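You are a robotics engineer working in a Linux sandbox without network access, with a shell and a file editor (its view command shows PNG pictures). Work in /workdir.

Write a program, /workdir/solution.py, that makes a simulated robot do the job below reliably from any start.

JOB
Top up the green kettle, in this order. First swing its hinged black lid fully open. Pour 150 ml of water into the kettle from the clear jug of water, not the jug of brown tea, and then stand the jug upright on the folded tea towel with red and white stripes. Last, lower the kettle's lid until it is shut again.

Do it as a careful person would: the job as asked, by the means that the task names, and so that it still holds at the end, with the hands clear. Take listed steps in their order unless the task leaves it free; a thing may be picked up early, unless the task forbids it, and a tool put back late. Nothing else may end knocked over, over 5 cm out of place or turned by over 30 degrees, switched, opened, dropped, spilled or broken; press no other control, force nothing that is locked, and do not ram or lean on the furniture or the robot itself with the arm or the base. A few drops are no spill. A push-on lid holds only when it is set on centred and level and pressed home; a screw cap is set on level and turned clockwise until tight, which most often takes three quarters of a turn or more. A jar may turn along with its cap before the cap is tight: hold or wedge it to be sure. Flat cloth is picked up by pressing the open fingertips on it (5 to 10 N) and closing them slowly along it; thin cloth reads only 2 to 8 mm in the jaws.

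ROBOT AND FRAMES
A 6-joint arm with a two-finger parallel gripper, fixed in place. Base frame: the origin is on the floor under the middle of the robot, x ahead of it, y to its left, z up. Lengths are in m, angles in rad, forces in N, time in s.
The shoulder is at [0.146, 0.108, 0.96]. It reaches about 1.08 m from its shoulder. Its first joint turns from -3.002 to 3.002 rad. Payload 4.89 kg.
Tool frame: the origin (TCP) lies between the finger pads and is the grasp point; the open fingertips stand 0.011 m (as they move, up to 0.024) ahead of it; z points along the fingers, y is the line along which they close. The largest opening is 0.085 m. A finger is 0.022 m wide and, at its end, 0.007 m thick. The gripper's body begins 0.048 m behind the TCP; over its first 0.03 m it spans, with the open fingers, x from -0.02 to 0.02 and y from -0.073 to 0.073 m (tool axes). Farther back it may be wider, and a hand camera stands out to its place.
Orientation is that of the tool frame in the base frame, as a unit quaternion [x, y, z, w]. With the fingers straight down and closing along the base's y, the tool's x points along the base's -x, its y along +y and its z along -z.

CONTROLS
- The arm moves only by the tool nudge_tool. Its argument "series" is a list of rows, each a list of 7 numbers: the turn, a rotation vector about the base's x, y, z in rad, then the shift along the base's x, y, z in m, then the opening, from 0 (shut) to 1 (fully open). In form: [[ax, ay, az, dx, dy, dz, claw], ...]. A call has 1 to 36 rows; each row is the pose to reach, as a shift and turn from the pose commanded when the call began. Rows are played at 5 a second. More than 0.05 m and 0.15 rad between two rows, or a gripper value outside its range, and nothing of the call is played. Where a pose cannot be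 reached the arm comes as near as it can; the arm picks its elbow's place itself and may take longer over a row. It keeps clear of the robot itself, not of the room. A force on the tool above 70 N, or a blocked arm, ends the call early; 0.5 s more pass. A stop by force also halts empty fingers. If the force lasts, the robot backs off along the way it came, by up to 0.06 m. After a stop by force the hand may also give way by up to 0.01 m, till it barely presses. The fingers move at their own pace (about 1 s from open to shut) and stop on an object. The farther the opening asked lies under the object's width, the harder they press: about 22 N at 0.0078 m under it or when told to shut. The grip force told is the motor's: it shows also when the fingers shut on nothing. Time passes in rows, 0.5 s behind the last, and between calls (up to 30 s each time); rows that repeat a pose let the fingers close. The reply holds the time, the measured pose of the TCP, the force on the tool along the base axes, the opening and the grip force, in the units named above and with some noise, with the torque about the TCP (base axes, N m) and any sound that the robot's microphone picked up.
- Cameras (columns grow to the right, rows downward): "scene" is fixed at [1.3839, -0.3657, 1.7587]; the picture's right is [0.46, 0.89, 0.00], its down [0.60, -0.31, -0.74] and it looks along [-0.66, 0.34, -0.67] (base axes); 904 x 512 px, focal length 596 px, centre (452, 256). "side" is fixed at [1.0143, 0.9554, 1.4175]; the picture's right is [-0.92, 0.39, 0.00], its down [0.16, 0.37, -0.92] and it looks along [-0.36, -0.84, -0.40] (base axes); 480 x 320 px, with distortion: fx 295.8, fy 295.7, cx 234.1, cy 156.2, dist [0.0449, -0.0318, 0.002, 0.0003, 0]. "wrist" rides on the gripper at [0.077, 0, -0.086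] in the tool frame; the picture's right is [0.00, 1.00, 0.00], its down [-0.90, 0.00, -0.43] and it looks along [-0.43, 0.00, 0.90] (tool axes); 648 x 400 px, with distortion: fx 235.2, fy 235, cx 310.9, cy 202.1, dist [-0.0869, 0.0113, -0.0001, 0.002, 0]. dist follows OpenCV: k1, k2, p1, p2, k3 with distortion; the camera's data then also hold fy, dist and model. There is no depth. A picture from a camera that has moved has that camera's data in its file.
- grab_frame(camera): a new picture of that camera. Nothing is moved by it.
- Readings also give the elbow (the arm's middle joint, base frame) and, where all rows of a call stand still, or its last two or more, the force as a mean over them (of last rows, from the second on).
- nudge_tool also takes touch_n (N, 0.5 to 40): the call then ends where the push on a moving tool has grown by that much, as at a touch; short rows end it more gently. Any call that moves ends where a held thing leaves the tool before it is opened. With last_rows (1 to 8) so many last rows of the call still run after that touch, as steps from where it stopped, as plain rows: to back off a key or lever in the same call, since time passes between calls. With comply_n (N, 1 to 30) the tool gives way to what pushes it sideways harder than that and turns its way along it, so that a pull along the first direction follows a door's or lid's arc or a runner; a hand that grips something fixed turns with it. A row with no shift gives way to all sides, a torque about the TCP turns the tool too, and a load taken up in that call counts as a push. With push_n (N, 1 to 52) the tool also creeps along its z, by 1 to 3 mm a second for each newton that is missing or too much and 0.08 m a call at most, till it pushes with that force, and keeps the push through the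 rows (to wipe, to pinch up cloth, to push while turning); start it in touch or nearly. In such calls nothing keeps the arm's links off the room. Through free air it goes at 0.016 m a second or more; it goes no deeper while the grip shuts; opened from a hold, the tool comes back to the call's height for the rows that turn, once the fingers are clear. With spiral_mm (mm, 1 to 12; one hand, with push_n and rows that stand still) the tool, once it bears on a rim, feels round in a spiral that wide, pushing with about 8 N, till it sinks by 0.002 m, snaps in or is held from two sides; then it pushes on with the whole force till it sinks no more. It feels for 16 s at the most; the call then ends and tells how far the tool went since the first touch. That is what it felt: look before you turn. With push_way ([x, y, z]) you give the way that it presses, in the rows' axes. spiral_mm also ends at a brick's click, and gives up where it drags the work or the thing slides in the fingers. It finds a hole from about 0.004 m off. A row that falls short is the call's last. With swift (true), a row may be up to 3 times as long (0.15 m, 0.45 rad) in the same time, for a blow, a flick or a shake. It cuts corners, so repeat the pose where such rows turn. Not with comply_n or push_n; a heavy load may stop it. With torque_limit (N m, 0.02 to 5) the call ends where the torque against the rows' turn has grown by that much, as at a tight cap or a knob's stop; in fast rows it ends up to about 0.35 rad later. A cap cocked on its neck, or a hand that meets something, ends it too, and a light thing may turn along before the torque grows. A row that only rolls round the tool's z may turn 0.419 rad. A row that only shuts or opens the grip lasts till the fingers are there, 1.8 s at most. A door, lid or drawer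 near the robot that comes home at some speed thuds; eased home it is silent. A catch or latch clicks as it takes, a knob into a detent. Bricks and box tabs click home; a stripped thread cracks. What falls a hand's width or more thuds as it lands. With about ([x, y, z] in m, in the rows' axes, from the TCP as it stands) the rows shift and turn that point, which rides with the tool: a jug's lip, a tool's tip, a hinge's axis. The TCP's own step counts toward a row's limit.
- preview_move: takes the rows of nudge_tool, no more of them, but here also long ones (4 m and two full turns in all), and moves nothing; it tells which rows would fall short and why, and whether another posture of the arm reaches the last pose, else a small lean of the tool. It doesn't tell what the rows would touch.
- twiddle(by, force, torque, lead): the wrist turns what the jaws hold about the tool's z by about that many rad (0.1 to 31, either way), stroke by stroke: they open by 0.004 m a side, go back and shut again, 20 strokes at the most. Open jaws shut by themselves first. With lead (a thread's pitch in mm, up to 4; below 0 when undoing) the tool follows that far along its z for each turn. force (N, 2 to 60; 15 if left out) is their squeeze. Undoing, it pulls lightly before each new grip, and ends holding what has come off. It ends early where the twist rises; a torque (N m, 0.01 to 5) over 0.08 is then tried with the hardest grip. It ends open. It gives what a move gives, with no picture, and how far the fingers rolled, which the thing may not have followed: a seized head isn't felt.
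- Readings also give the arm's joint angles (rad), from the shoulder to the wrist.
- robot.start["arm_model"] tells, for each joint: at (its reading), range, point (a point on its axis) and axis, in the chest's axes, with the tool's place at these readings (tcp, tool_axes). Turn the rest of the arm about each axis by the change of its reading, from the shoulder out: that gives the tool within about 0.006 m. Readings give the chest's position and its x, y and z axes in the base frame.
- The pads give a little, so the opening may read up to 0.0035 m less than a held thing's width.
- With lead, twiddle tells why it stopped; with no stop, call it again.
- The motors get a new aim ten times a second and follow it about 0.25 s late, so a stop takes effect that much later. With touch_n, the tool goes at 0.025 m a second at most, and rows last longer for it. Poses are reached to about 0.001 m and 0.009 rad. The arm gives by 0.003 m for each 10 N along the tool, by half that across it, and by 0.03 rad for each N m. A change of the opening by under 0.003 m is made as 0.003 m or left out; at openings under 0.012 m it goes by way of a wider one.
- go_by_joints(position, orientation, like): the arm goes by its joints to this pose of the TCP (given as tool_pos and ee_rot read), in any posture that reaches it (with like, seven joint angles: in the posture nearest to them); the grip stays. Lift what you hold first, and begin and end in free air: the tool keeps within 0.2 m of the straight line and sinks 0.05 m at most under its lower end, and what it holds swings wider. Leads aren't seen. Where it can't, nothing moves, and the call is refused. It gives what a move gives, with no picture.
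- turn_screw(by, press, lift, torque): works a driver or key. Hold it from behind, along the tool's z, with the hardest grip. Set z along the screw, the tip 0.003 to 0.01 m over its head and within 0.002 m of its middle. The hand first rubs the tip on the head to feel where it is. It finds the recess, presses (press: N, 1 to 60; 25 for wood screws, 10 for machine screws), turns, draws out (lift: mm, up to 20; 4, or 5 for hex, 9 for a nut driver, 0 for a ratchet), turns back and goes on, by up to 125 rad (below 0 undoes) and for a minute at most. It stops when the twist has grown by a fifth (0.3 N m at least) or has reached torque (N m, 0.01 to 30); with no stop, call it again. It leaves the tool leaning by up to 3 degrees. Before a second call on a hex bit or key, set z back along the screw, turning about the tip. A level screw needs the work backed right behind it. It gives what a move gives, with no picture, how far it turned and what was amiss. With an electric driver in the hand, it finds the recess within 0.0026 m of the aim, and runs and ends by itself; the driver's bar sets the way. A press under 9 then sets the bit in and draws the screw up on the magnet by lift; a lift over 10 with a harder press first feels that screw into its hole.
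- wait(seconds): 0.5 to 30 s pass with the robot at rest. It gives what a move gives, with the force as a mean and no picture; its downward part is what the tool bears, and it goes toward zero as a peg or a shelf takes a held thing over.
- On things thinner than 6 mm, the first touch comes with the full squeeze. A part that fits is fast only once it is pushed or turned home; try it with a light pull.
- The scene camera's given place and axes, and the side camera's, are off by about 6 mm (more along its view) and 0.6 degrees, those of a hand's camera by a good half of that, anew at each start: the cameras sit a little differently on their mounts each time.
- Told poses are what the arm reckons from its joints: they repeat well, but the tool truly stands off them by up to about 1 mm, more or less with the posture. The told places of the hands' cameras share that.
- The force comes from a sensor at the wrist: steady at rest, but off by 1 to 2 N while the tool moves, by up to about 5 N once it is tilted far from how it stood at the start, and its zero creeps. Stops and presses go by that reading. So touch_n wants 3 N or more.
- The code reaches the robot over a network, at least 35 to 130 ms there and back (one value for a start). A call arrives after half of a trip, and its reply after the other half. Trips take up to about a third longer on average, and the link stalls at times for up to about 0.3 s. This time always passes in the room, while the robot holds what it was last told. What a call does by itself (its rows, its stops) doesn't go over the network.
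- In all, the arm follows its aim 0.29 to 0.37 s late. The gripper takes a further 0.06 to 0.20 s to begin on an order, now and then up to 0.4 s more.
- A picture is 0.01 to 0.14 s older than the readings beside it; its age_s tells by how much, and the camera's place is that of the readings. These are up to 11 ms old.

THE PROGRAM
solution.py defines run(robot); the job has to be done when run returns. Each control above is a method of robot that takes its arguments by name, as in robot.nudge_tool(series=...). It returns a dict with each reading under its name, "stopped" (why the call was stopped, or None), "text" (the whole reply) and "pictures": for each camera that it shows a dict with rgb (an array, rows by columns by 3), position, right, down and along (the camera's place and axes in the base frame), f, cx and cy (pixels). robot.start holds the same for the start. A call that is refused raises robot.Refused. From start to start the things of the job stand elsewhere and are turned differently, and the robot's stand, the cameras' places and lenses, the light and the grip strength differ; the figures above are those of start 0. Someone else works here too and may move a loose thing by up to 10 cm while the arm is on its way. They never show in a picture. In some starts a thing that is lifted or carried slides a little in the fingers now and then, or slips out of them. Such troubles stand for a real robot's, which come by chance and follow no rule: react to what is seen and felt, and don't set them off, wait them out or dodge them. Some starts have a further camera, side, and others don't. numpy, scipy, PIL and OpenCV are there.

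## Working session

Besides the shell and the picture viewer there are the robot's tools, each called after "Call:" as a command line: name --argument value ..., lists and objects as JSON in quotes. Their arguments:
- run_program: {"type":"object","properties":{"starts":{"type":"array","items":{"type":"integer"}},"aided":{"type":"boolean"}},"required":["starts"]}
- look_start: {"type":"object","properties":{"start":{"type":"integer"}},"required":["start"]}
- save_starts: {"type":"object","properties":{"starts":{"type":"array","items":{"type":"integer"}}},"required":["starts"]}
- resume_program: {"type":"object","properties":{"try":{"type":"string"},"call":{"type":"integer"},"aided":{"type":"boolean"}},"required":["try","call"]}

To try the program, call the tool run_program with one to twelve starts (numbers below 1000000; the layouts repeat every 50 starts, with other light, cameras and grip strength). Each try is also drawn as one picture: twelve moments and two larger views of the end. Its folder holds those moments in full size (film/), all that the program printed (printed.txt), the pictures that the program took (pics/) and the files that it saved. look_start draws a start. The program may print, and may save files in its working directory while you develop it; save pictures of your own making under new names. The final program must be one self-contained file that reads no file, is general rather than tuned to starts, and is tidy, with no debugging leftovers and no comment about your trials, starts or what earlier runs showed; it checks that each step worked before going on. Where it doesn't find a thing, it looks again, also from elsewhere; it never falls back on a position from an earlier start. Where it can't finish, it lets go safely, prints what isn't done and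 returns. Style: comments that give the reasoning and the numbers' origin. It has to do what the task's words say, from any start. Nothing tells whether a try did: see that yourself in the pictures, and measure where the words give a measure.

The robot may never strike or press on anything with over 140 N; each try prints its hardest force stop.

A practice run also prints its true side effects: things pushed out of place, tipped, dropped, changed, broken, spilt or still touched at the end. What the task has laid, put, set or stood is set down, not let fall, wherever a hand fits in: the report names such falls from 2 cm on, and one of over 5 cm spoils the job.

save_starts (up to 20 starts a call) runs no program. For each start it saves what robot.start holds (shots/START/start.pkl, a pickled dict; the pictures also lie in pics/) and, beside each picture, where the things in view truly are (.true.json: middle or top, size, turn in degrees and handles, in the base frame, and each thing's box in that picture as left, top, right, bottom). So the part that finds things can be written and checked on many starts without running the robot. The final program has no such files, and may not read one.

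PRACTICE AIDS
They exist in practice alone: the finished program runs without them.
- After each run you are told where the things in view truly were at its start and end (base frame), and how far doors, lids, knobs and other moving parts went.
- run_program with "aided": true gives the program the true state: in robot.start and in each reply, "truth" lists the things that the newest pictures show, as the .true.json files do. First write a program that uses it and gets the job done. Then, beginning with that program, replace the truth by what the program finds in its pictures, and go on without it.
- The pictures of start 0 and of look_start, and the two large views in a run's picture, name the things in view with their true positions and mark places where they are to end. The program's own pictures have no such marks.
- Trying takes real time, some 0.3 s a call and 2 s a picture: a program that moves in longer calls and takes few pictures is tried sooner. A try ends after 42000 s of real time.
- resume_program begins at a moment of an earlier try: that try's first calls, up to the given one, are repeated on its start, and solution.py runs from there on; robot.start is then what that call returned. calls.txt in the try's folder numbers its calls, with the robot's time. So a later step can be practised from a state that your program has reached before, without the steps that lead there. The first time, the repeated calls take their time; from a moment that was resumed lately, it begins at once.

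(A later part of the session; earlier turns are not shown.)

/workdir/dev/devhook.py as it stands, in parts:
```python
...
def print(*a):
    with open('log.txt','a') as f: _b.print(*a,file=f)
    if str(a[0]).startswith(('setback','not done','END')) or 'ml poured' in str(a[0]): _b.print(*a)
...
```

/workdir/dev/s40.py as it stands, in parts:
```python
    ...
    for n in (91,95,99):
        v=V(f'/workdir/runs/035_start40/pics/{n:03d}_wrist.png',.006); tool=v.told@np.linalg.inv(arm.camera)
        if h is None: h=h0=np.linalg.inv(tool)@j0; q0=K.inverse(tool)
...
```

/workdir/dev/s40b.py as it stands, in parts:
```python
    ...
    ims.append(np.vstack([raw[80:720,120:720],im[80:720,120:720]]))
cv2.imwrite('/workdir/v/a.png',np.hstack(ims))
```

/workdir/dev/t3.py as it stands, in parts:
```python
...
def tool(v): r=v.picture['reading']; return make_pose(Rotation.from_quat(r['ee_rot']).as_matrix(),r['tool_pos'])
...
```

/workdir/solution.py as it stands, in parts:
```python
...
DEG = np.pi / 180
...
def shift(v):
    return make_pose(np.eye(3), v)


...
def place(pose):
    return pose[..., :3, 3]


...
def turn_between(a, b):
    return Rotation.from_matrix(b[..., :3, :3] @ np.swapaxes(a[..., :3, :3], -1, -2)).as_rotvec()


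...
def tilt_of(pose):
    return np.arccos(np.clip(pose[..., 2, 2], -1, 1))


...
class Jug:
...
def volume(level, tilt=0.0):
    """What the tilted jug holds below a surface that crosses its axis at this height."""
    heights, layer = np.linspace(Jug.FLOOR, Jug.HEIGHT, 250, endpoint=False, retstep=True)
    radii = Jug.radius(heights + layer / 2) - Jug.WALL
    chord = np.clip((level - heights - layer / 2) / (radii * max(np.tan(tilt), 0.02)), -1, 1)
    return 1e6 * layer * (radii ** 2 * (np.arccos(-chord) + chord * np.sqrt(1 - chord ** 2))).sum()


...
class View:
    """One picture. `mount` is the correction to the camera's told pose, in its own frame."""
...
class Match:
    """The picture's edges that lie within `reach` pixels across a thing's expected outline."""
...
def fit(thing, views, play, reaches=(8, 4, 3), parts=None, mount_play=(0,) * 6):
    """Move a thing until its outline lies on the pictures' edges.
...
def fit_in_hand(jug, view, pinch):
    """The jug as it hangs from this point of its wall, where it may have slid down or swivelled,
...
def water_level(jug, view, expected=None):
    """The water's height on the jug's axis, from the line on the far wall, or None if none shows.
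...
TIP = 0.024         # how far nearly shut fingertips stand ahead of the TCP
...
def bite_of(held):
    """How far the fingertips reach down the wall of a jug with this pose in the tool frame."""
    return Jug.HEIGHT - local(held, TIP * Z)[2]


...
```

Call:
run_program --starts '[40,90,7140]'

```text
start 40: the program ran to its end; ended at 326 s after 223 calls; force stops 0; side effects: none; picture: runs/039_start40/film.png
truly, at the start (base frame, m): kettle lid middle [0.827, -0.352, 1.071], turned to -0.0 degrees (shut 0.0, open 95.0); water jug middle [0.783, 0.058, 0.935], turned -156.0 degrees; kettle middle [0.8, -0.351, 0.967], turned 177.0 degrees; folded tea towel middle [0.839, 0.31, 0.878], turned 162.0 degrees
truly, at the end (base frame, m): kettle lid middle [0.826, -0.353, 1.071], turned to -0.0 degrees (shut 0.0, open 95.0); water jug middle [0.828, 0.292, 0.952], turned -122.0 degrees; kettle middle [0.799, -0.351, 0.967], turned 176.0 degrees; folded tea towel middle [0.84, 0.31, 0.878], turned 162.0 degrees
truly, parts that move: kettle lid turns from 0 (shut) to 95 (open) degrees: -0 at the start, -0 to 94.5 on the way, -0 at the end; kettle hundred degree key slides from 0 (shut) to 3 (open) mm: -0 at the start, -0 to -0 on the way, -0 at the end; kettle eighty five degree key slides from 0 (shut) to 3 (open) mm: -0 at the start, -0 to -0 on the way, -0 at the end; kettle forty five degree key slides from 0 (shut) to 3 (open) mm: -0 at the start, -0 to -0 on the way, -0 at the end; peninsula top drawer slides from 0 (shut) to 450 (open) mm: 0 at the start, 0 to 0 on the way, 0 at the end
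done: opening the kettle's lid
setback: the water line cannot be made out
150 ml poured
done: pouring 150 ml
done: standing the jug on the towel
done: shutting the lid

start 90: the program ran to its end; ended at 250 s after 168 calls; force stops 0; side effects: none; picture: runs/039_start90/film.png
truly, at the start (base frame, m): kettle lid middle [0.827, -0.352, 1.071], turned to -0.0 degrees (shut 0.0, open 95.0); water jug middle [0.783, 0.058, 0.935], turned -156.0 degrees; kettle middle [0.8, -0.351, 0.967], turned 177.0 degrees; folded tea towel middle [0.839, 0.31, 0.878], turned 162.0 degrees
truly, at the end (base frame, m): kettle lid middle [0.826, -0.353, 1.071], turned to -0.0 degrees (shut 0.0, open 95.0); water jug middle [0.853, 0.312, 0.952], turned 0.0 degrees; kettle middle [0.799, -0.352, 0.967], turned 177.0 degrees; folded tea towel middle [0.839, 0.309, 0.878], turned 162.0 degrees
truly, parts that move: kettle lid turns from 0 (shut) to 95 (open) degrees: -0 at the start, -0 to 95 on the way, -0 at the end; kettle hundred degree key slides from 0 (shut) to 3 (open) mm: -0 at the start, -0 to -0 on the way, -0 at the end; kettle eighty five degree key slides from 0 (shut) to 3 (open) mm: -0 at the start, -0 to -0 on the way, -0 at the end; kettle forty five degree key slides from 0 (shut) to 3 (open) mm: -0 at the start, -0 to -0 on the way, -0 at the end
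done: opening the kettle's lid
155 ml poured
done: pouring 150 ml
done: standing the jug on the towel
done: shutting the lid

start 7140: the program ran to its end; ended at 257 s after 170 calls; force stops 0; side effects: none; picture: runs/039_start7140/film.png
truly, at the start (base frame, m): kettle lid middle [0.827, -0.352, 1.071], turned to -0.0 degrees (shut 0.0, open 95.0); water jug middle [0.783, 0.058, 0.935], turned -156.0 degrees; kettle middle [0.8, -0.351, 0.967], turned 177.0 degrees; folded tea towel middle [0.839, 0.31, 0.878], turned 162.0 degrees
truly, at the end (base frame, m): kettle lid middle [0.828, -0.352, 1.071], turned to -0.0 degrees (shut 0.0, open 95.0); water jug middle [0.836, 0.29, 0.952], turned -94.0 degrees; kettle middle [0.801, -0.35, 0.967], turned 176.0 degrees; folded tea towel middle [0.84, 0.31, 0.878], turned 162.0 degrees
truly, parts that move: kettle lid turns from 0 (shut) to 95 (open) degrees: -0 at the start, -0 to 95 on the way, -0 at the end; kettle hundred degree key slides from 0 (shut) to 3 (open) mm: -0 at the start, -0 to -0 on the way, -0 at the end; kettle eighty five degree key slides from 0 (shut) to 3 (open) mm: -0 at the start, -0 to -0 on the way, -0 at the end; kettle forty five degree key slides from 0 (shut) to 3 (open) mm: -0 at the start, -0 to -0 on the way, -0 at the end
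done: opening the kettle's lid
155 ml poured
done: pouring 150 ml
done: standing the jug on the towel
done: shutting the lid
```

View /workdir/runs/039_start40/film.png

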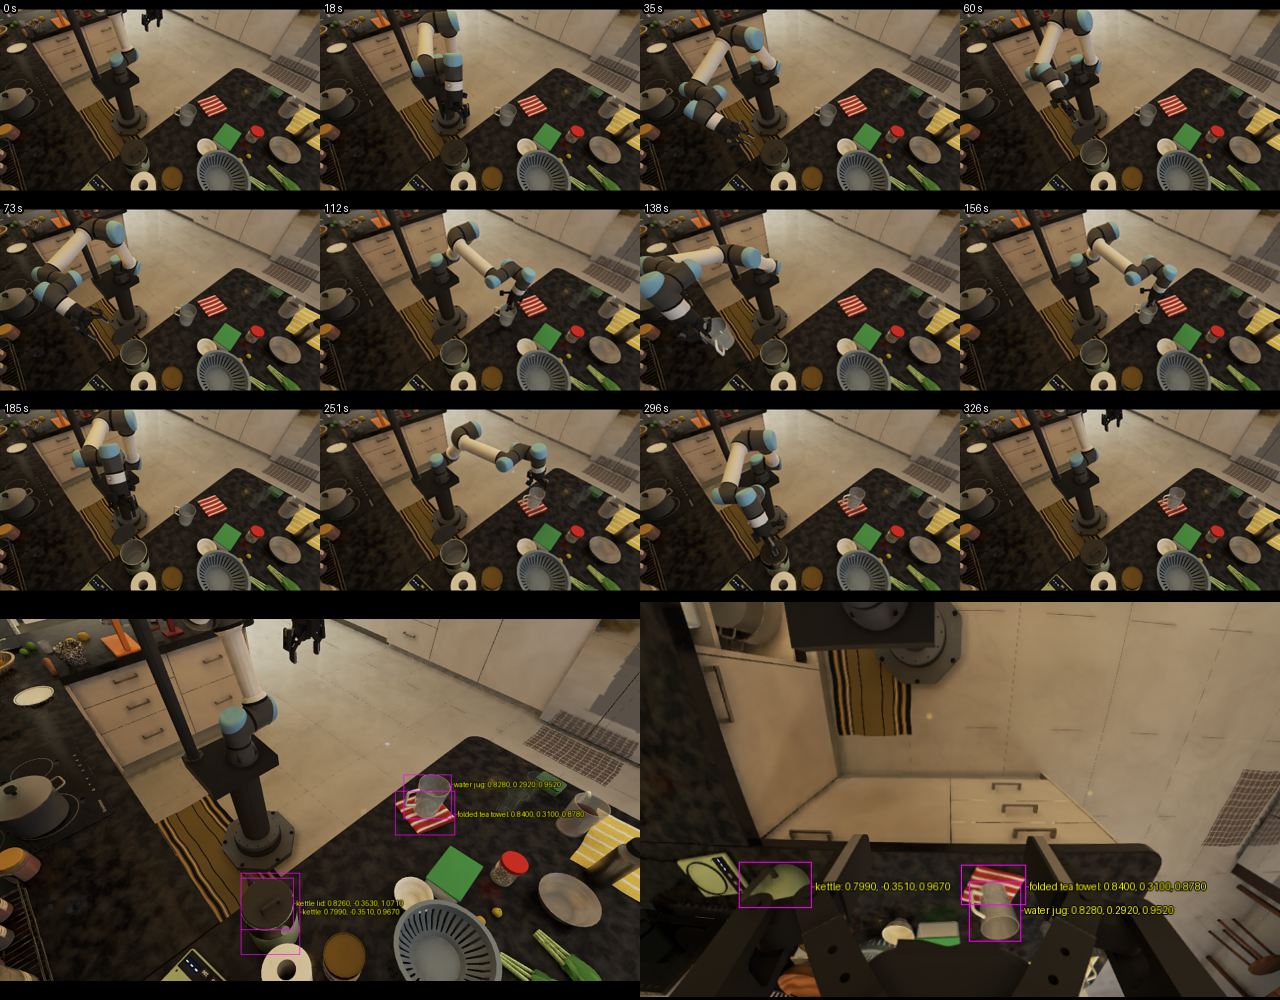

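```bash
cd /workdir && ls runs | tail -8; awk '{printf "%s:%s:%s ", $1,$2,substr($4,1,1)}' runs/039_start40/calls.txt; echo; ls runs/039_start40/pics | grep -v json | tr '\n' ' '; sed -n 150,224p src/p3_vision.py
```

```text
035_start48
035_start49
036_start40
037_start40
038_start40
039_start40
039_start7140
039_start90
1:2.5:n 2:3.5:w 3:3.5:g 4:6.6:n 5:7.7:w 6:7.7:g 7:7.8:g 8:7.8:g 9:13.5:n 10:14.6:w 11:14.6:g 12:17.3:n 13:18.3:w 14:18.4:g 15:18.4:g 16:18.5:g 17:21.2:n 18:22.2:w 19:22.3:g 20:25.0:n 21:26.0:w 22:26.1:g 23:26.1:g 24:26.2:g 25:29.3:n 26:30.3:w 27:30.4:g 28:33.6:n 29:34.6:w 30:34.7:g 31:34.7:g 32:34.8:g 33:38.9:n 34:39.9:w 35:40.0:g 36:43.3:n 37:44.3:w 38:44.3:g 39:45.8:n 40:53.6:n 41:54.7:n 42:56.6:n 43:58.6:n 44:59.7:w 45:59.7:g 46:59.8:g 47:59.9:g 48:62.5:n 49:64.2:n 50:65.2:w 51:65.3:g 52:66.3:w 53:66.4:g 54:66.4:g 55:66.5:g 56:69.6:n 57:70.7:w 58:70.7:g 59:72.7:w 60:72.8:g 61:72.8:g 62:72.9:g 63:76.6:n 64:77.7:w 65:77.7:g 66:81.0:n 67:82.0:w 68:82.0:g 69:99.5:n 70:105.8:n 71:106.8:w 72:106.9:g 73:111.2:n 74:112.2:w 75:112.3:g 76:113.8:n 77:113.8:g 78:116.9:n 79:121.0:n 80:121.0:g 81:121.3:g 82:121.3:g 83:126.5:n 84:126.5:g 85:129.8:n 86:129.8:g 87:135.3:n 88:138.3:n 89:138.3:g 90:138.6:g 91:138.8:g 92:138.9:g 93:140.6:n 94:140.6:g 95:140.9:g 96:141.1:g 97:141.2:g 98:142.9:n 99:142.9:g 100:144.7:n 101:144.8:g 102:146.8:n 103:146.9:g 104:147.1:g 105:147.2:g 106:154.0:n 107:156.4:n 108:160.1:n 109:161.5:n 110:164.2:n 111:167.0:n 112:168.7:n 113:169.7:w 114:169.7:g 115:172.8:n 116:173.8:w 117:173.9:g 118:173.9:g 119:174.0:g 120:179.4:n 121:180.5:w 122:180.5:g 123:180.6:g 124:180.7:g 125:182.6:n 126:183.7:w 127:183.7:g 128:184.8:w 129:184.9:g 130:184.9:g 131:185.0:g 132:189.1:n 133:190.2:w 134:190.2:g 135:192.3:w 136:192.3:g 137:192.4:g 138:192.4:g 139:196.3:n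 140:197.4:w 141:197.4:g 142:200.1:n 143:201.1:w 144:201.2:g 145:220.9:n 146:223.9:n 147:225.0:w 148:225.0:g 149:229.3:n 150:230.3:w 151:230.4:g 152:232.0:n 153:232.1:g 154:234.9:n 155:237.1:n 156:237.2:g 157:237.4:g 158:237.4:g 159:239.8:n 160:243.7:n 161:245.1:n 162:247.8:n 163:249.6:n 164:251.3:n 165:252.3:w 166:252.4:g 167:255.4:n 168:256.5:w 169:256.5:g 170:260.5:n 171:261.6:w 172:261.6:g 173:261.7:g 174:261.8:g 175:263.4:n 176:264.5:w 177:264.6:g 178:265.6:w 179:265.7:g 180:265.7:g 181:265.8:g 182:271.3:n 183:272.3:w 184:272.4:g 185:274.9:n 186:276.0:w 187:276.0:g 188:276.1:g 189:276.2:g 190:281.4:n 191:282.5:w 192:282.5:g 193:285.8:n 194:286.9:w 195:286.9:g 196:288.4:n 197:296.2:n 198:297.0:n 199:298.9:n 200:300.7:n 201:302.5:n 202:303.8:n 203:305.8:n 204:306.9:w 205:306.9:g 206:307.0:g 207:307.1:g 208:308.7:n 209:310.4:n 210:311.5:w 211:311.5:g 212:312.6:w 213:312.6:g 214:312.7:g 215:312.8:g 216:316.6:n 217:317.7:w 218:317.7:g 219:319.8:w 220:319.8:g 221:319.9:g 222:319.9:g 223:325.6:n 
000_scene.png 000_side.png 000_wrist.png 003_wrist.png 007_wrist.png 008_scene.png 009_side.png 013_wrist.png 016_wrist.png 017_scene.png 018_side.png 021_wrist.png 025_wrist.png 026_scene.png 027_side.png 030_wrist.png 034_wrist.png 035_scene.png 036_side.png 040_wrist.png 043_wrist.png 053_wrist.png 054_scene.png 055_side.png 060_wrist.png 062_wrist.png 063_scene.png 064_side.png 067_wrist.png 070_wrist.png 071_scene.png 072_side.png 075_wrist.png 079_wrist.png 085_wrist.png 089_wrist.png 091_wrist.png 095_wrist.png 096_scene.png 097_side.png 099_wrist.png 102_wrist.png 106_wrist.png 107_wrist.png 108_scene.png 109_side.png 111_wrist.png 112_wrist.png 113_scene.png 114_side.png 116_wrist.png 118_wrist.png 120_wrist.png 121_scene.png 122_side.png 133_wrist.png 136_wrist.png 137_scene.png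 138_side.png 141_wrist.png 142_scene.png 143_side.png 146_wrist.png 148_wrist.png 149_scene.png 150_side.png 153_wrist.png 155_wrist.png 156_scene.png 157_side.png 160_wrist.png 163_wrist.png 168_wrist.png 171_wrist.png 173_wrist.png 177_wrist.png 178_scene.png 179_side.png 188_wrist.png 191_wrist.png 194_wrist.png 195_scene.png 196_side.png 199_wrist.png 201_wrist.png 202_scene.png 203_side.png 206_wrist.png 209_wrist.png 210_scene.png 211_side.png 214_wrist.png 217_wrist.png 228_wrist.png 229_scene.png 230_side.png 234_wrist.png 236_wrist.png 237_scene.png 238_side.png 241_wrist.png 243_wrist.png 244_scene.png 245_side.png     for reach in reaches:
        matches = [Match(thing, view, reach, parts) for view in views]
        slopes = []
        for view, match in zip(views, matches):
            moves = [outline_pixels(nudged(thing, probe), view, probe[7:])[match.used]
                     for probe in 1e-5 * np.eye(13)[free]]
            slopes.append(((moves - match.pixels) * match.normals).sum(-1).T / 1e-5)
        change = np.zeros(13)
        # Each point is drawn to the edges near it, while "near" narrows to a pixel.
        for spread in np.geomspace(reach / 1.7, max(reach / 6, 0.7), 8):
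            stiffness = np.diag(play[free] ** -2.0)
            pull = -stiffness @ total[free]
            for match, slope in zip(matches, slopes):
                votes = match.votes(spread, slope @ change[free])
                votes /= (votes.sum(1, keepdims=True) + 0.3) * (2 * spread) ** 2
                stiffness = stiffness + slope.T @ (slope * votes.sum(1, keepdims=True))
                pull = pull + slope.T @ (votes * match.offsets).sum(1)
            change[free] = np.linalg.solve(stiffness, pull)
        thing, total = nudged(thing, change), total + change
        for view in views:
            view.mount = view.mount + change[7:]
    return thing


def fit_in_hand(jug, view, pinch):
    """The jug as it hangs from this point of its wall, where it may have slid down or swivelled,
    and how well the picture bears that out. The clear jug has too many edges for `fit` to find
    the right ones from afar, so many slips are tried at random, and again around the best."""
    parts = ('rim', 'flank', 'foot')
    pivot = moved(jug.pose, pinch - place(jug.pose)) @ turn(Z, azimuth(local(jug.pose, pinch)))
    match, random = Match(jug, view, 1, parts), np.random.default_rng(0)
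    scatter = np.array([0.001, 0.003, 0.008, 0.1, 0.07, 0.08])
    slips = np.array([[0, 0, -0.008, 0, 0, 0]])
    for scale, width in [(1, 5), (0.45, 4), (0.25, 3), (0.12, 2)]:
        slips = np.resize(slips, (2500, 6)) + scale * scatter * random.normal(size=(2500, 6))
        poses = pivot @ turn(slips[:, 3:]) @ shift(slips[:, :3]) @ np.linalg.inv(pivot) @ jug.pose
        pixels = view.project(apply(poses, match.points))
        step = length(sample(view.rgb, pixels + width * match.normals)
                      - sample(view.rgb, pixels - width * match.normals))
        score = np.where(sample(view.free, pixels) > 0.99, step / (step + 0.06), 0.4).mean(1)
        best = np.argsort(-score)[:100]
        slips = slips[best]
    fits = [fit(replace(jug, pose=pose), [view], [0.003] * 3 + [0.03] * 3 + [0], (7, 4, 3),
                parts + ('inner rim',)) for pose in [jug.pose, *poses[best[:50:10]]]]
    shares = [support(fitted, [view], parts)[0] for fitted in fits]
    chosen = 0 if shares[0] > max(shares) - 0.04 else np.argmax(shares)
    # The round outline says nothing about a turn about its axis, so the handle stays where it was.
    pose = fits[chosen].pose
    twist = turn_between(jug.pose, pose) @ pose[:3, 2]
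    return replace(jug, pose=pose @ turn(Z, -twist)), shares[chosen]


def water_level(jug, view, expected=None):
    """The water's height on the jug's axis, from the line on the far wall, or None if none shows.
    Water may look brighter or darker than the dry wall, but is always 0.04 to 0.12 greener."""
    levels = np.array([level for level in np.arange(0.008, 0.12, 0.0004)
                       if expected is None or abs(volume(level) - expected) < 50])
    lines, eye = jug.water_lines(levels), local(jug.pose, place(view.camera()))
    in_mouth = lines + (eye - lines) * ((Jug.HEIGHT - lines) / (eye - lines))[..., 2:]
    pixels = view.project(apply(jug.pose, lines))
    tangents = unit(np.roll(pixels, 1, axis=1) - np.roll(pixels, -1, axis=1))
    probes = (pixels + np.array([-3, -2, -1, 1, 2, 3])[:, None, None, None, None]
              * tangents[..., ::-1] * [1, -1] + np.array([-1, 1])[:, None, None, None] * tangents)
    seen = ((length(in_mouth[..., :2]) < Jug.RIM_RADIUS - 0.007)
            & (sample(view.free, probes).min((0, 1)) > 0.99))
    green = sample(view.hue(GREEN, 0.3), probes).mean(1)
    wet, dry = green[:3].mean(0), green[3:].mean(0)
    seen &= dry < 0.1       # the kettle, seen through the wall, has 0.15
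    score = (np.clip(wet - dry, -0.1, 0.1) * seen).sum(1) / (seen.sum(1) + 8)
    if score.max() < 0.015:
        return None
    near_peak = abs(levels - levels[score.argmax()]) < 0.008
    return np.average(levels, weights=np.maximum(score - 0.6 * score.max(), 0) * near_peak)
```

```bash
cd /workdir && for r in 036 037 038; do echo == $r; ls -la --time-style=full-iso runs/${r}_start40 | head -12; cat runs/${r}_start40/printed.txt; tail -1 runs/${r}_start40/calls.txt; cmp runs/${r}_start40/solution.py solution_035.py; done; ls -la --time-style=full-iso runs/035_start49/calls.txt runs/039_start40/calls.txt
cd dev; cat > s40d.py <<'E'
from s40 import *
D='/workdir/runs/039_start40/pics/'
def V(n,o,m=np.zeros(6)):
    f=D+f'{n:03d}_wrist.png'; p=json.load(open(f[:-3]+'json')); p['rgb']=cv2.imread(f)[...,::-1]; return View(p,o,m)
pre=[V(n,o) for n,o in zip((75,79,85,89),(.085,.085,.036,.036))]
J0=fit(Jug(j0),pre,[.001,.001,.0005,0,0,.02,0],(12,8,4,3),mount_play=np.repeat([.005,.006],3)); m=pre[0].mount
h=None; ims=[]
for n in (91,95,99,102,106,107,111,112,116,118,120):
    v=V(n,.006,m); tool=v.told@np.linalg.inv(arm.camera)
    if h is None: h=h0=np.linalg.inv(tool)@J0.pose
    prev=Jug(tool@h)
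    j,sh=fit_in_hand(prev,v,place(tool@shift(TIP/2*Z)))
    if sh>.55: h=np.linalg.inv(tool)@j.pose
    l=water_level(j,v)
    print(n,'share %.2f'%sh,'bite %.3f'%bite_of(h),turn_between(h0,h)/DEG,'tilt %.1f'%(tilt_of(j.pose)/DEG),l and volume(l,tilt_of(j.pose)))
    im=cv2.resize(np.clip(v.rgb[...,::-1]*230,0,255).astype(np.uint8),None,fx=1.5,fy=1.5); raw=im.copy()
    for p in Match(j,v,1,('rim','flank','foot','handle')).pixels: cv2.circle(im,(int(1.5*p[0]+1),int(1.5*p[1]+1)),1,(0,0,255),-1)
    if n in (91,99,102,106,111,118): ims.append(im[60:540,90:570])
cv2.imwrite('/workdir/v/a.png',np.vstack([np.hstack(ims[:3]),np.hstack(ims[3:])]))
E
python s40d.py
```

```text
== 036
total 1524
drwxr-xr-x   3 agent agent    4096 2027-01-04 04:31:55.734094193 +0000 .
drwxr-xr-x 147 agent agent    4096 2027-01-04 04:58:15.262160815 +0000 ..
-rw-r--r--   1 agent agent    1626 1970-01-01 00:00:00.000000000 +0000 calls.txt
drwxr-xr-x   2 agent agent    4096 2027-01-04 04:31:55.726094193 +0000 film
-rw-r--r--   1 agent agent 1532053 1970-01-01 00:00:00.000000000 +0000 film.png
-rw-r--r--   1 agent agent     460 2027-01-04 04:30:38.319683962 +0000 printed.txt
-rw-r--r--   1 agent agent      47 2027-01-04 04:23:05.847690109 +0000 solution.py
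time: 126.5
tool_pos: [0.6521, -0.5479, 1.2015]
ee_rot: [0.99, 0.001, 0.138, -0.029]
contact_force: [-0.9, -0.4, -6.0]
ft_torque: [-0.16, -0.13, 0.02]
grip_width: 0.0065
finger_force: 35.4
joint angles: [-0.993, 0.791, 0.0, 0.347, 1.244, 1.307, 2.161]
elbow: [0.231, -0.249, 1.2587]
joints allow a turn about the tool's z of: [0.873, -5.061]
chest position: [0.0001, -0.0001, 0.96]
chest axes: [[1.0, 0.0, -0.0001], [0.0, 1.0, 0.0001], [0.0001, -0.0001, 1.0]]
83 126.5 s nudge_tool
runs/036_start40/solution.py solution_035.py differ: byte 1, line 1
== 037
total 1140
drwxr-xr-x   3 agent agent    4096 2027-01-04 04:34:49.562101525 +0000 .
drwxr-xr-x 147 agent agent    4096 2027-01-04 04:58:15.262160815 +0000 ..
-rw-r--r--   1 agent agent    1670 1970-01-01 00:00:00.000000000 +0000 calls.txt
drwxr-xr-x   2 agent agent    4096 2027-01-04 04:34:49.554101524 +0000 film
-rw-r--r--   1 agent agent 1140934 1970-01-01 00:00:00.000000000 +0000 film.png
-rw-r--r--   1 agent agent     595 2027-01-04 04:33:35.648141377 +0000 printed.txt
-rw-r--r--   1 agent agent      47 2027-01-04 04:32:59.283727978 +0000 solution.py
time: 128.7
tool_pos: [0.6685, -0.5394, 1.2125]
ee_rot: [0.996, 0.01, 0.083, 0.027]
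contact_force: [-0.4, -0.6, -5.6]
ft_torque: [-0.1, -0.09, -0.02]
grip_width: 0.0075
finger_force: 35.4
joint angles: [-0.922, 0.939, 0.0, 0.019, 1.101, 1.47, 2.208]
elbow: [0.273, -0.269, 1.2107]
out of reach, approached as far as the arm can: row 3 (row 3: joint 3 at its end (1 is at the shoulder); short by 0.004 m and 0.017 rad)
joints allow a turn about the tool's z of: [0.698, -5.236]
chest position: [0.0001, -0.0001, 0.96]
chest axes: [[1.0, 0.0, -0.0002], [0.0, 1.0, 0.0001], [0.0002, -0.0001, 1.0]]
85 128.7 s nudge_tool
runs/037_start40/solution.py solution_035.py differ: byte 1, line 1
== 038
total 1140
drwxr-xr-x   3 agent agent    4096 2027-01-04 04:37:57.214109440 +0000 .
drwxr-xr-x 147 agent agent    4096 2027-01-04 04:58:15.262160815 +0000 ..
-rw-r--r--   1 agent agent    1692 1970-01-01 00:00:00.000000000 +0000 calls.txt
drwxr-xr-x   2 agent agent    4096 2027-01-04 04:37:57.206109439 +0000 film
-rw-r--r--   1 agent agent 1142529 1970-01-01 00:00:00.000000000 +0000 film.png
-rw-r--r--   1 agent agent     593 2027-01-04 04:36:42.444617605 +0000 printed.txt
-rw-r--r--   1 agent agent      47 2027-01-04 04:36:00.635146780 +0000 solution.py
time: 129.9
tool_pos: [0.6708, -0.5368, 1.213]
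ee_rot: [0.997, 0.011, 0.073, 0.039]
contact_force: [-0.7, -0.1, -5.7]
ft_torque: [-0.2, -0.09, -0.01]
grip_width: 0.0065
finger_force: 35.4
joint angles: [-0.908, 0.939, 0.0, 0.021, 1.11, 1.501, 2.217]
elbow: [0.277, -0.266, 1.2107]
out of reach, approached as far as the arm can: row 2 (row 2: joint 3 at its end (1 is at the shoulder); short by 0.01 m and 0.07 rad)
joints allow a turn about the tool's z of: [0.698, -5.236]
chest position: [0.0001, -0.0001, 0.96]
chest axes: [[1.0, 0.0, -0.0001], [0.0, 1.0, 0.0001], [0.0001, -0.0001, 1.0]]
86 129.9 s nudge_tool
runs/038_start40/solution.py solution_035.py differ: byte 1, line 1
-rw-r--r-- 1 agent agent 3328 1970-01-01 00:00:00.000000000 +0000 runs/035_start49/calls.txt
-rw-r--r-- 1 agent agent 4680 1970-01-01 00:00:00.000000000 +0000 runs/039_start40/calls.txt
91 share 0.88 bite 0.051 [ 0.214 -0.097  0.067] tilt 0.2 395.43421486562426
95 share 0.79 bite 0.051 [ 0.064 -0.174  0.029] tilt 0.6 389.3168538757535
99 share 0.56 bite 0.051 [0.17  0.036 0.045] tilt 0.5 395.25616820965524
102 share 0.84 bite 0.050 [ 0.424 -0.045  0.122] tilt 35.5 377.9898491760152
106 share 0.61 bite 0.053 [0.626 0.248 0.16 ] tilt 1.0 241.1196945958077
107 share 0.61 bite 0.053 [0.618 0.222 0.16 ] tilt 1.0 240.40534207318998
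111 share 0.54 bite 0.053 [0.618 0.222 0.16 ] tilt 1.3 238.16154999931067
112 share 0.54 bite 0.053 [0.618 0.222 0.16 ] tilt 1.3 239.34870706759554
116 share 0.50 bite 0.053 [0.618 0.222 0.16 ] tilt 1.3 236.81610820243878
118 share 0.51 bite 0.053 [0.618 0.222 0.16 ] tilt 1.1 259.4357899868518
120 share 0.55 bite 0.053 [0.618 0.222 0.16 ] tilt 1.7 252.64561612450342
```

View /workdir/v/a.png

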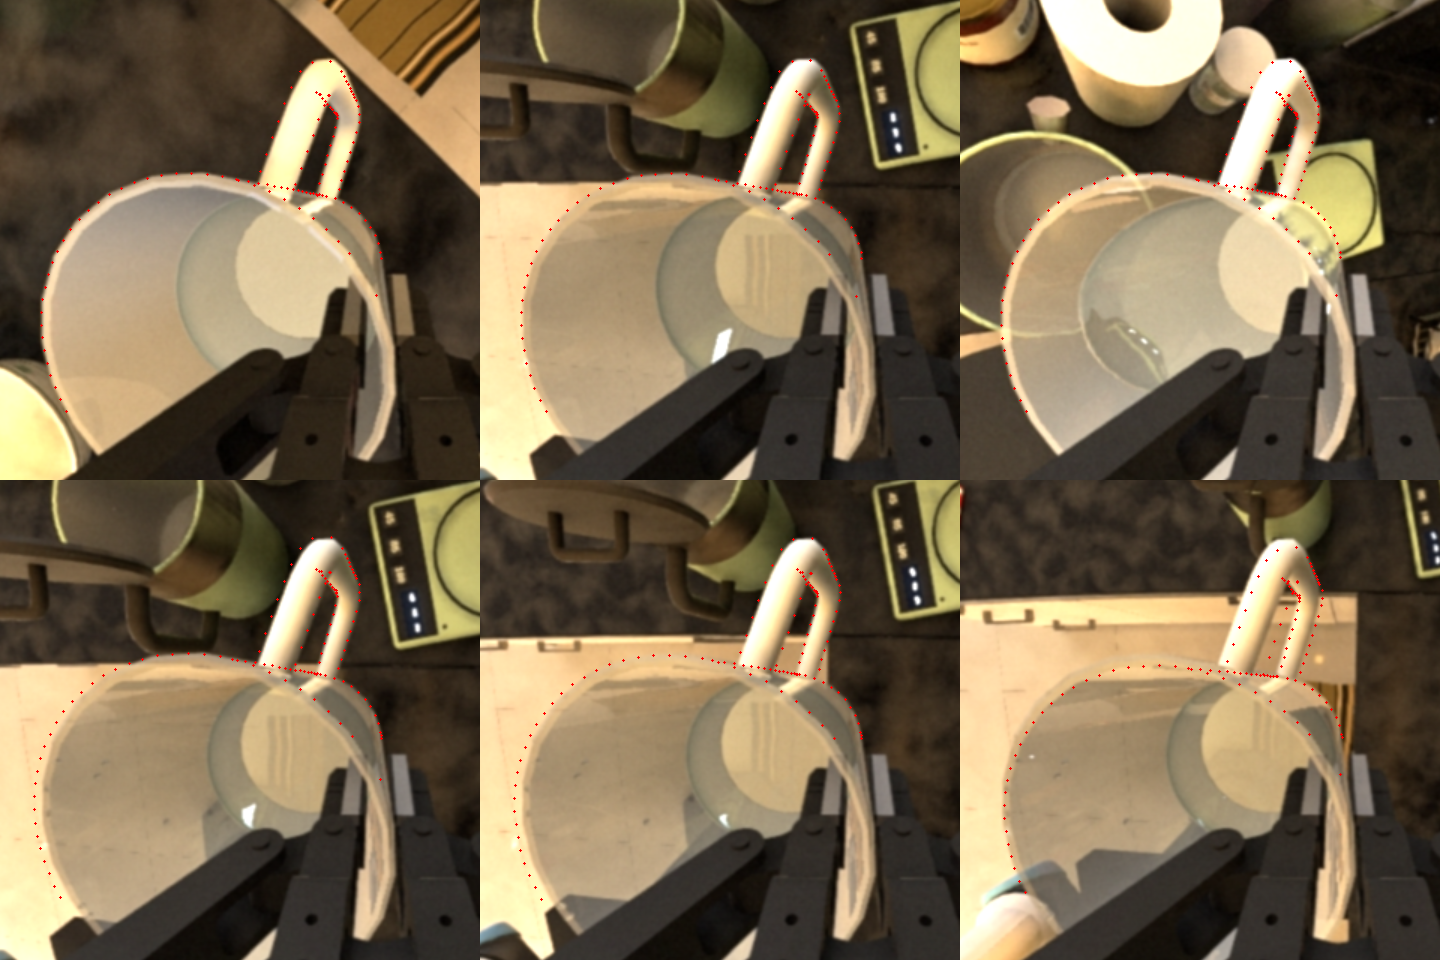

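```bash
cd /workdir && sed -n 1,150p src/p3_vision.py
```

```text
# ---------------------------------------------------------------------------------------------
# Pictures, and fitting a thing's outline to them
# ---------------------------------------------------------------------------------------------

# Weights for View.hue. Grey has the same GREEN under the room's warm and cool lights.
GREEN, RED, WARM = (-1.6, 2.6, -1), (1, -1, 0), (1, 0, -1)


class View:
    """One picture. `mount` is the correction to the camera's told pose, in its own frame."""

    def __init__(self, picture, opening=None, mount=np.zeros(6)):
        self.picture, self.mount, self.on_wrist = picture, mount, opening is not None
        axes = np.column_stack([picture[k] for k in ('right', 'down', 'along')])
        self.told = make_pose(Rotation.from_matrix(axes).as_matrix(), picture['position'])
        rgb = np.asarray(picture['rgb'], np.float32)
        # Exposure differs between cameras, so the brightest twentieth is scaled to one.
        self.rgb = cv2.GaussianBlur(rgb, (0, 0), 0.7) / max(np.percentile(rgb.mean(2), 95), 1)
        self.rgb = self.rgb.astype(np.float32)
        self.free = np.zeros(rgb.shape[:2], np.float32)
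        self.free[4:-4, 4:-4] = 1
        if self.on_wrist:
            self.mask_fingers(opening)

    def hue(self, weights, blur=1.2):
        """A weighted sum of log red, green and blue, less that of the picture's bright parts."""
        value = np.log(cv2.GaussianBlur(self.rgb, (0, 0), blur) + 0.02) @ np.float32(weights)
        return value - np.median(value[self.rgb.mean(2) > 0.4])

    def mask_fingers(self, opening):
        """Blank out the hand. The corners are read off pictures of the shut and the open hand,
        as columns from the middle and rows."""
        shut = [(-3, 212), (22, 212), (26, 224), (40, 224), (52, 272), (110, 260), (310, 392),
                (310, 400), (0, 400), (0, 335), (-3, 335), (-3, 300)]
        wide = [(78, 226), (104, 226), (116, 248), (126, 256), (156, 280), (212, 286), (292, 392),
                (292, 400), (0, 400), (0, 335), (92, 340), (72, 262)]
        corners = np.array(shut) + (np.array(wide) - shut) * np.clip(opening / 0.085, 0, 1)
        for side in (1, -1):
            outline = corners * [side, 1] + [self.picture['cx'], self.picture['cy'] - 202]
            cv2.fillPoly(self.free, [np.round(outline).astype(np.int32)], 0)

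    def mask(self, points):
        """Blank out the convex hull of these points."""
        pixels = np.clip(self.project(points), -2000, 2000).astype(np.int32)
        cv2.fillConvexPoly(self.free, cv2.convexHull(pixels), 0)

    def camera(self, change=0):
        mount = self.mount + change
        return self.told @ moved(np.eye(4), mount[:3], mount[3:])

    def project(self, points, change=0):
        picture, points = self.picture, local(self.camera(change), points)
        # Beyond these bounds a point is far outside the picture, where the lens model folds back.
        depth = np.maximum(points[..., 2], np.maximum(length(points[..., :2]) / 2.2, 1e-6))
        x, y = points[..., 0] / depth, points[..., 1] / depth
        k1, k2, p1, p2, k3 = picture.get('dist', np.zeros(5))
        r2 = np.minimum(x * x + y * y, 2.2 * (picture['cx'] / picture['f']) ** 2)
        radial = 1 + r2 * (k1 + r2 * (k2 + r2 * k3))
        u = x * radial + 2 * p1 * x * y + p2 * (r2 + 2 * x * x)
        v = y * radial + 2 * p2 * x * y + p1 * (r2 + 2 * y * y)
        return np.stack([picture['cx'] - 0.5 + picture['f'] * u,
                         picture['cy'] - 0.5 + picture.get('fy', picture['f']) * v], -1)


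def sample(image, pixels):
    """Interpolated values of an image at an array of pixels; zero outside of it."""
    flat = pixels.reshape(-1, 2).astype(np.float32)
    padded = np.resize(flat, (len(flat) // 1024 + 1, 1024, 2))      # remap limits a map's sides
    values = cv2.remap(image, padded, None, cv2.INTER_LINEAR).reshape((-1,) + image.shape[2:])
    return values[:len(flat)].reshape(pixels.shape[:-1] + image.shape[2:])


def outline_pixels(thing, view, change=0):
    edges = thing.edges(local(thing.pose, place(view.camera())))
    return view.project(apply(thing.pose, np.concatenate([e.points for e in edges])), change)


class Match:
    """The picture's edges that lie within `reach` pixels across a thing's expected outline."""

    FAINT = 0.018       # a step of this share of white is about twice the grain

    def __init__(self, thing, view, reach, parts=None):
        eye = local(thing.pose, place(view.camera()))
        edges = thing.edges(eye)
        points = np.concatenate([e.points for e in edges])
        sizes = [len(e.points) for e in edges]
        names = np.repeat([e.name for e in edges], sizes)
        ahead = np.concatenate([e.points + 0.1 * np.gradient(e.points, axis=0) for e in edges])
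        inner = np.concatenate([e.points + 0.05 * (e.inside - e.points) for e in edges])
        pixels, ahead, inner = view.project(apply(thing.pose, np.stack([points, ahead, inner])))
        used = sample(view.free, pixels) > 0.99
        if parts:
            used &= np.isin(names, parts)
        used[used] = ~thing.hides(points[used], eye)
        self.used, self.names = used, names[used]
        self.points, self.pixels = points[used], pixels[used]
        tangents = unit(ahead - pixels)[used]
        normals = tangents[:, ::-1] * [1, -1]
        outward = np.where((normals * (pixels - inner)[used]).sum(1) < 0, -1, 1)
        self.normals = normals * outward[:, None]
        looks = np.repeat([e.look for e in edges], sizes)[used]
        self.offsets, self.strengths = self.find_edges(view, tangents, looks, reach)

    def find_edges(self, view, tangents, looks, reach):
        across = np.arange(-reach - 3, reach + 3.1, 0.5)
        lines = self.pixels[:, None] + across[:, None] * self.normals[:, None]
        beside = np.array([-2, -0.7, 0.7, 2])[:, None, None, None] * tangents[:, None]
        colour = sample(view.rgb, lines + beside).mean(0)       # the mean tames the grain
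        step = colour[:, 3:-7] - colour[:, 7:-3]
        middle = colour[:, 5:-5]
        line = np.minimum(middle - colour[:, :-10], middle - colour[:, 10:])[..., 1]
        response = np.choose(looks[:, None], [length(step) / 3 ** 0.5, step.mean(-1), line / 2])
        before, here, after = response[:, :-2], response[:, 1:-1], response[:, 2:]
        peak = (here > before) & (here >= after) & (here > 0)
        peak &= sample(view.free, lines[:, 6:-6]) > 0.99
        between = 0.25 * (after - before) / np.maximum(2 * here - before - after, 1e-9)
        return (across[6:-6] + np.where(peak, between, 0),
                peak * here ** 2 / (here ** 2 + self.FAINT ** 2))

    def votes(self, spread, expected=0.0):
        away = self.offsets - np.asarray(expected)[..., None]
        return self.strengths * np.exp(-0.5 * (away / spread) ** 2)

    def hits(self, spread=1.2):
        """For each outline point, from 0 to 1, how well the picture bears it out."""
        return self.votes(spread).max(1)


def support(thing, views, parts=None, spread=1.2):
    """The mean of the hits, and the number of outline points in sight."""
    hits = np.concatenate([Match(thing, v, 2.5 * spread, parts).hits(spread) for v in views])
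    return hits.sum() / max(len(hits), 1), len(hits)


def nudged(thing, change):
    return replace(thing, pose=moved(thing.pose, change[:3], change[3:6]),
                   state=thing.state + change[6])


def fit(thing, views, play, reaches=(8, 4, 3), parts=None, mount_play=(0,) * 6):
    """Move a thing until its outline lies on the pictures' edges.

    `play` is the expected error of its shift (3), turn (3) and state, and `mount_play` that of
    the wrist camera's mount, which is then corrected in the views. Zero holds a value fixed.
    """
    play = np.r_[play, mount_play]
    free = np.flatnonzero(play)
    total = np.zeros(13)
    for reach in reaches:
```

Call:
save_starts --starts '[20,21,22,23,24,25,26,27,28,29,30,31,32,33,34]'

```text
shots/20: start.pkl, pics/000_scene.true.json, pics/000_wrist.true.json, pics/000_side.true.json
shots/21: start.pkl, pics/000_scene.true.json, pics/000_wrist.true.json, pics/000_side.true.json
shots/22: start.pkl, pics/000_scene.true.json, pics/000_wrist.true.json, pics/000_side.true.json
shots/23: start.pkl, pics/000_scene.true.json, pics/000_wrist.true.json, pics/000_side.true.json
shots/24: start.pkl, pics/000_scene.true.json, pics/000_wrist.true.json, pics/000_side.true.json
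shots/25: start.pkl, pics/000_scene.true.json, pics/000_wrist.true.json, pics/000_side.true.json
shots/26: start.pkl, pics/000_scene.true.json, pics/000_wrist.true.json, pics/000_side.true.json
shots/27: start.pkl, pics/000_scene.true.json, pics/000_wrist.true.json, pics/000_side.true.json
shots/28: start.pkl, pics/000_scene.true.json, pics/000_wrist.true.json, pics/000_side.true.json
shots/29: start.pkl, pics/000_scene.true.json, pics/000_wrist.true.json, pics/000_side.true.json
shots/30: start.pkl, pics/000_scene.true.json, pics/000_wrist.true.json, pics/000_side.true.json
shots/31: start.pkl, pics/000_scene.true.json, pics/000_wrist.true.json, pics/000_side.true.json
shots/32: start.pkl, pics/000_scene.true.json, pics/000_wrist.true.json, pics/000_side.true.json
shots/33: start.pkl, pics/000_scene.true.json, pics/000_wrist.true.json, pics/000_side.true.json
shots/34: start.pkl, pics/000_scene.true.json, pics/000_wrist.true.json, pics/000_side.true.json
```

Call:
save_starts --starts '[35,36,37,38,39,40,41,42,43,44,45,46,47,48,49]'

```text
shots/35: start.pkl, pics/000_scene.true.json, pics/000_wrist.true.json, pics/000_side.true.json
shots/36: start.pkl, pics/000_scene.true.json, pics/000_wrist.true.json, pics/000_side.true.json
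shots/37: start.pkl, pics/000_scene.true.json, pics/000_wrist.true.json, pics/000_side.true.json
shots/38: start.pkl, pics/000_scene.true.json, pics/000_wrist.true.json, pics/000_side.true.json
shots/39: start.pkl, pics/000_scene.true.json, pics/000_wrist.true.json, pics/000_side.true.json
shots/40: start.pkl, pics/000_scene.true.json, pics/000_wrist.true.json, pics/000_side.true.json
shots/41: start.pkl, pics/000_scene.true.json, pics/000_wrist.true.json, pics/000_side.true.json
shots/42: start.pkl, pics/000_scene.true.json, pics/000_wrist.true.json, pics/000_side.true.json
shots/43: start.pkl, pics/000_scene.true.json, pics/000_wrist.true.json, pics/000_side.true.json
shots/44: start.pkl, pics/000_scene.true.json, pics/000_wrist.true.json, pics/000_side.true.json
shots/45: start.pkl, pics/000_scene.true.json, pics/000_wrist.true.json, pics/000_side.true.json
shots/46: start.pkl, pics/000_scene.true.json, pics/000_wrist.true.json, pics/000_side.true.json
shots/47: start.pkl, pics/000_scene.true.json, pics/000_wrist.true.json, pics/000_side.true.json
shots/48: start.pkl, pics/000_scene.true.json, pics/000_wrist.true.json, pics/000_side.true.json
shots/49: start.pkl, pics/000_scene.true.json, pics/000_wrist.true.json, pics/000_side.true.json
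```

```bash
cd /workdir && cat dev/tv.py | head -40; ls shots | sort -n | tr '\n' ' '; ls runs | sed 's/_start.*//' | uniq -c | tr '\n' ' '
```

```text
from ld import *
import types
S=types.ModuleType('S'); sys.modules['S']=S
exec(compile(''.join(open(f).read() for f in sorted(glob.glob('/workdir/src/p*.py'))),'S','exec'),S.__dict__)
from S import *
np.set_printoptions(precision=4,suppress=True,linewidth=200)
def tjug(T,level=0.065):
    t=T['water jug']; y=t['yaw']*DEG; c=np.array(t['centre'])-0.0207*heading(y); return Jug(shift([c[0],c[1],c[2]-0.065])@turn(Z,y),level)
def tket(T):
    l=T['kettle lid']; y=np.arctan2(-l['axis'][0],l['axis'][1])
    if 'kettle' in T: y+=wrap(T['kettle']['yaw']*DEG-y)/2
    c=np.array(l['pivot'])-0.063*heading(y)
    if abs(l['now'])<1: c=(c+l['centre'])/2
    return Kettle(standing(c[0],c[1],y),l['now']*DEG)
def draw(th,v,k=2,size=None,parts=None):
    m=Match(th,v,3,parts); im=zm(np.clip(255*v.rgb[:,:,::-1]**0.7*0.85,0,255).astype(np.uint8),k)
    for p,h in zip(m.pixels,m.hits()): cv2.circle(im,tuple(int(round(x)) for x in ((p+0.5)*k-0.5)*16),18,(0,int(255*h),int(255*(1-h))),-1,cv2.LINE_AA,4)
    if size and len(m.pixels):
        c=(m.pixels.min(0)+m.pixels.max(0))/2*k; im=cv2.getRectSubPix(im,(size,size),tuple(map(float,c)))
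    return im
def diff(a,b): return f"d={(place(a.pose)-place(b.pose))*1000} r={turn_between(b.pose,a.pose)/DEG}"
def partsup(th,views):
    ms=[Match(th,v,3) for v in views]; n=np.concatenate([m.names for m in ms]); h=np.concatenate([m.hits() for m in ms])
    o=np.concatenate([(m.votes(1.2)*m.offsets).sum(1) for m in ms]); w=np.concatenate([m.votes(1.2).sum(1) for m in ms])
    return ' '.join(f"{k}:{(n==k).sum()}/{h[n==k].mean():.2f}/{o[n==k].sum()/(w[n==k].sum()+1e-9):+.2f}" for k in dict.fromkeys(n))
def vw(run,n,mount=np.zeros(6)):
    P=ld(run,n); w='wrist' in glob.glob(f'{rdir(run)}/f{n:02d}_*')[0].split('/')[-1]
    return View(P,P['reading']['grip_width'],np.array(mount,float)) if w else View(P)
0 1 2 3 4 5 6 7 8 9 10 11 12 13 14 15 16 17 18 19 20 21 22 23 24 25 26 27 28 29 30 31 32 33 34 35 36 37 38 39 40 41 42 43 44 45 46 47 48 49       1 002       1 003       1 004       1 005       1 006       1 007       1 008       1 009       1 010       1 011       4 012      12 013       1 014       6 015       6 016       1 017       1 018       1 019       1 020       1 021       1 022       1 023      12 024       4 025      10 026       8 027      10 028      10 029       6 030       6 031       8 032       8 033       1 034      10 035       1 036       1 037       1 038       3 039 
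```

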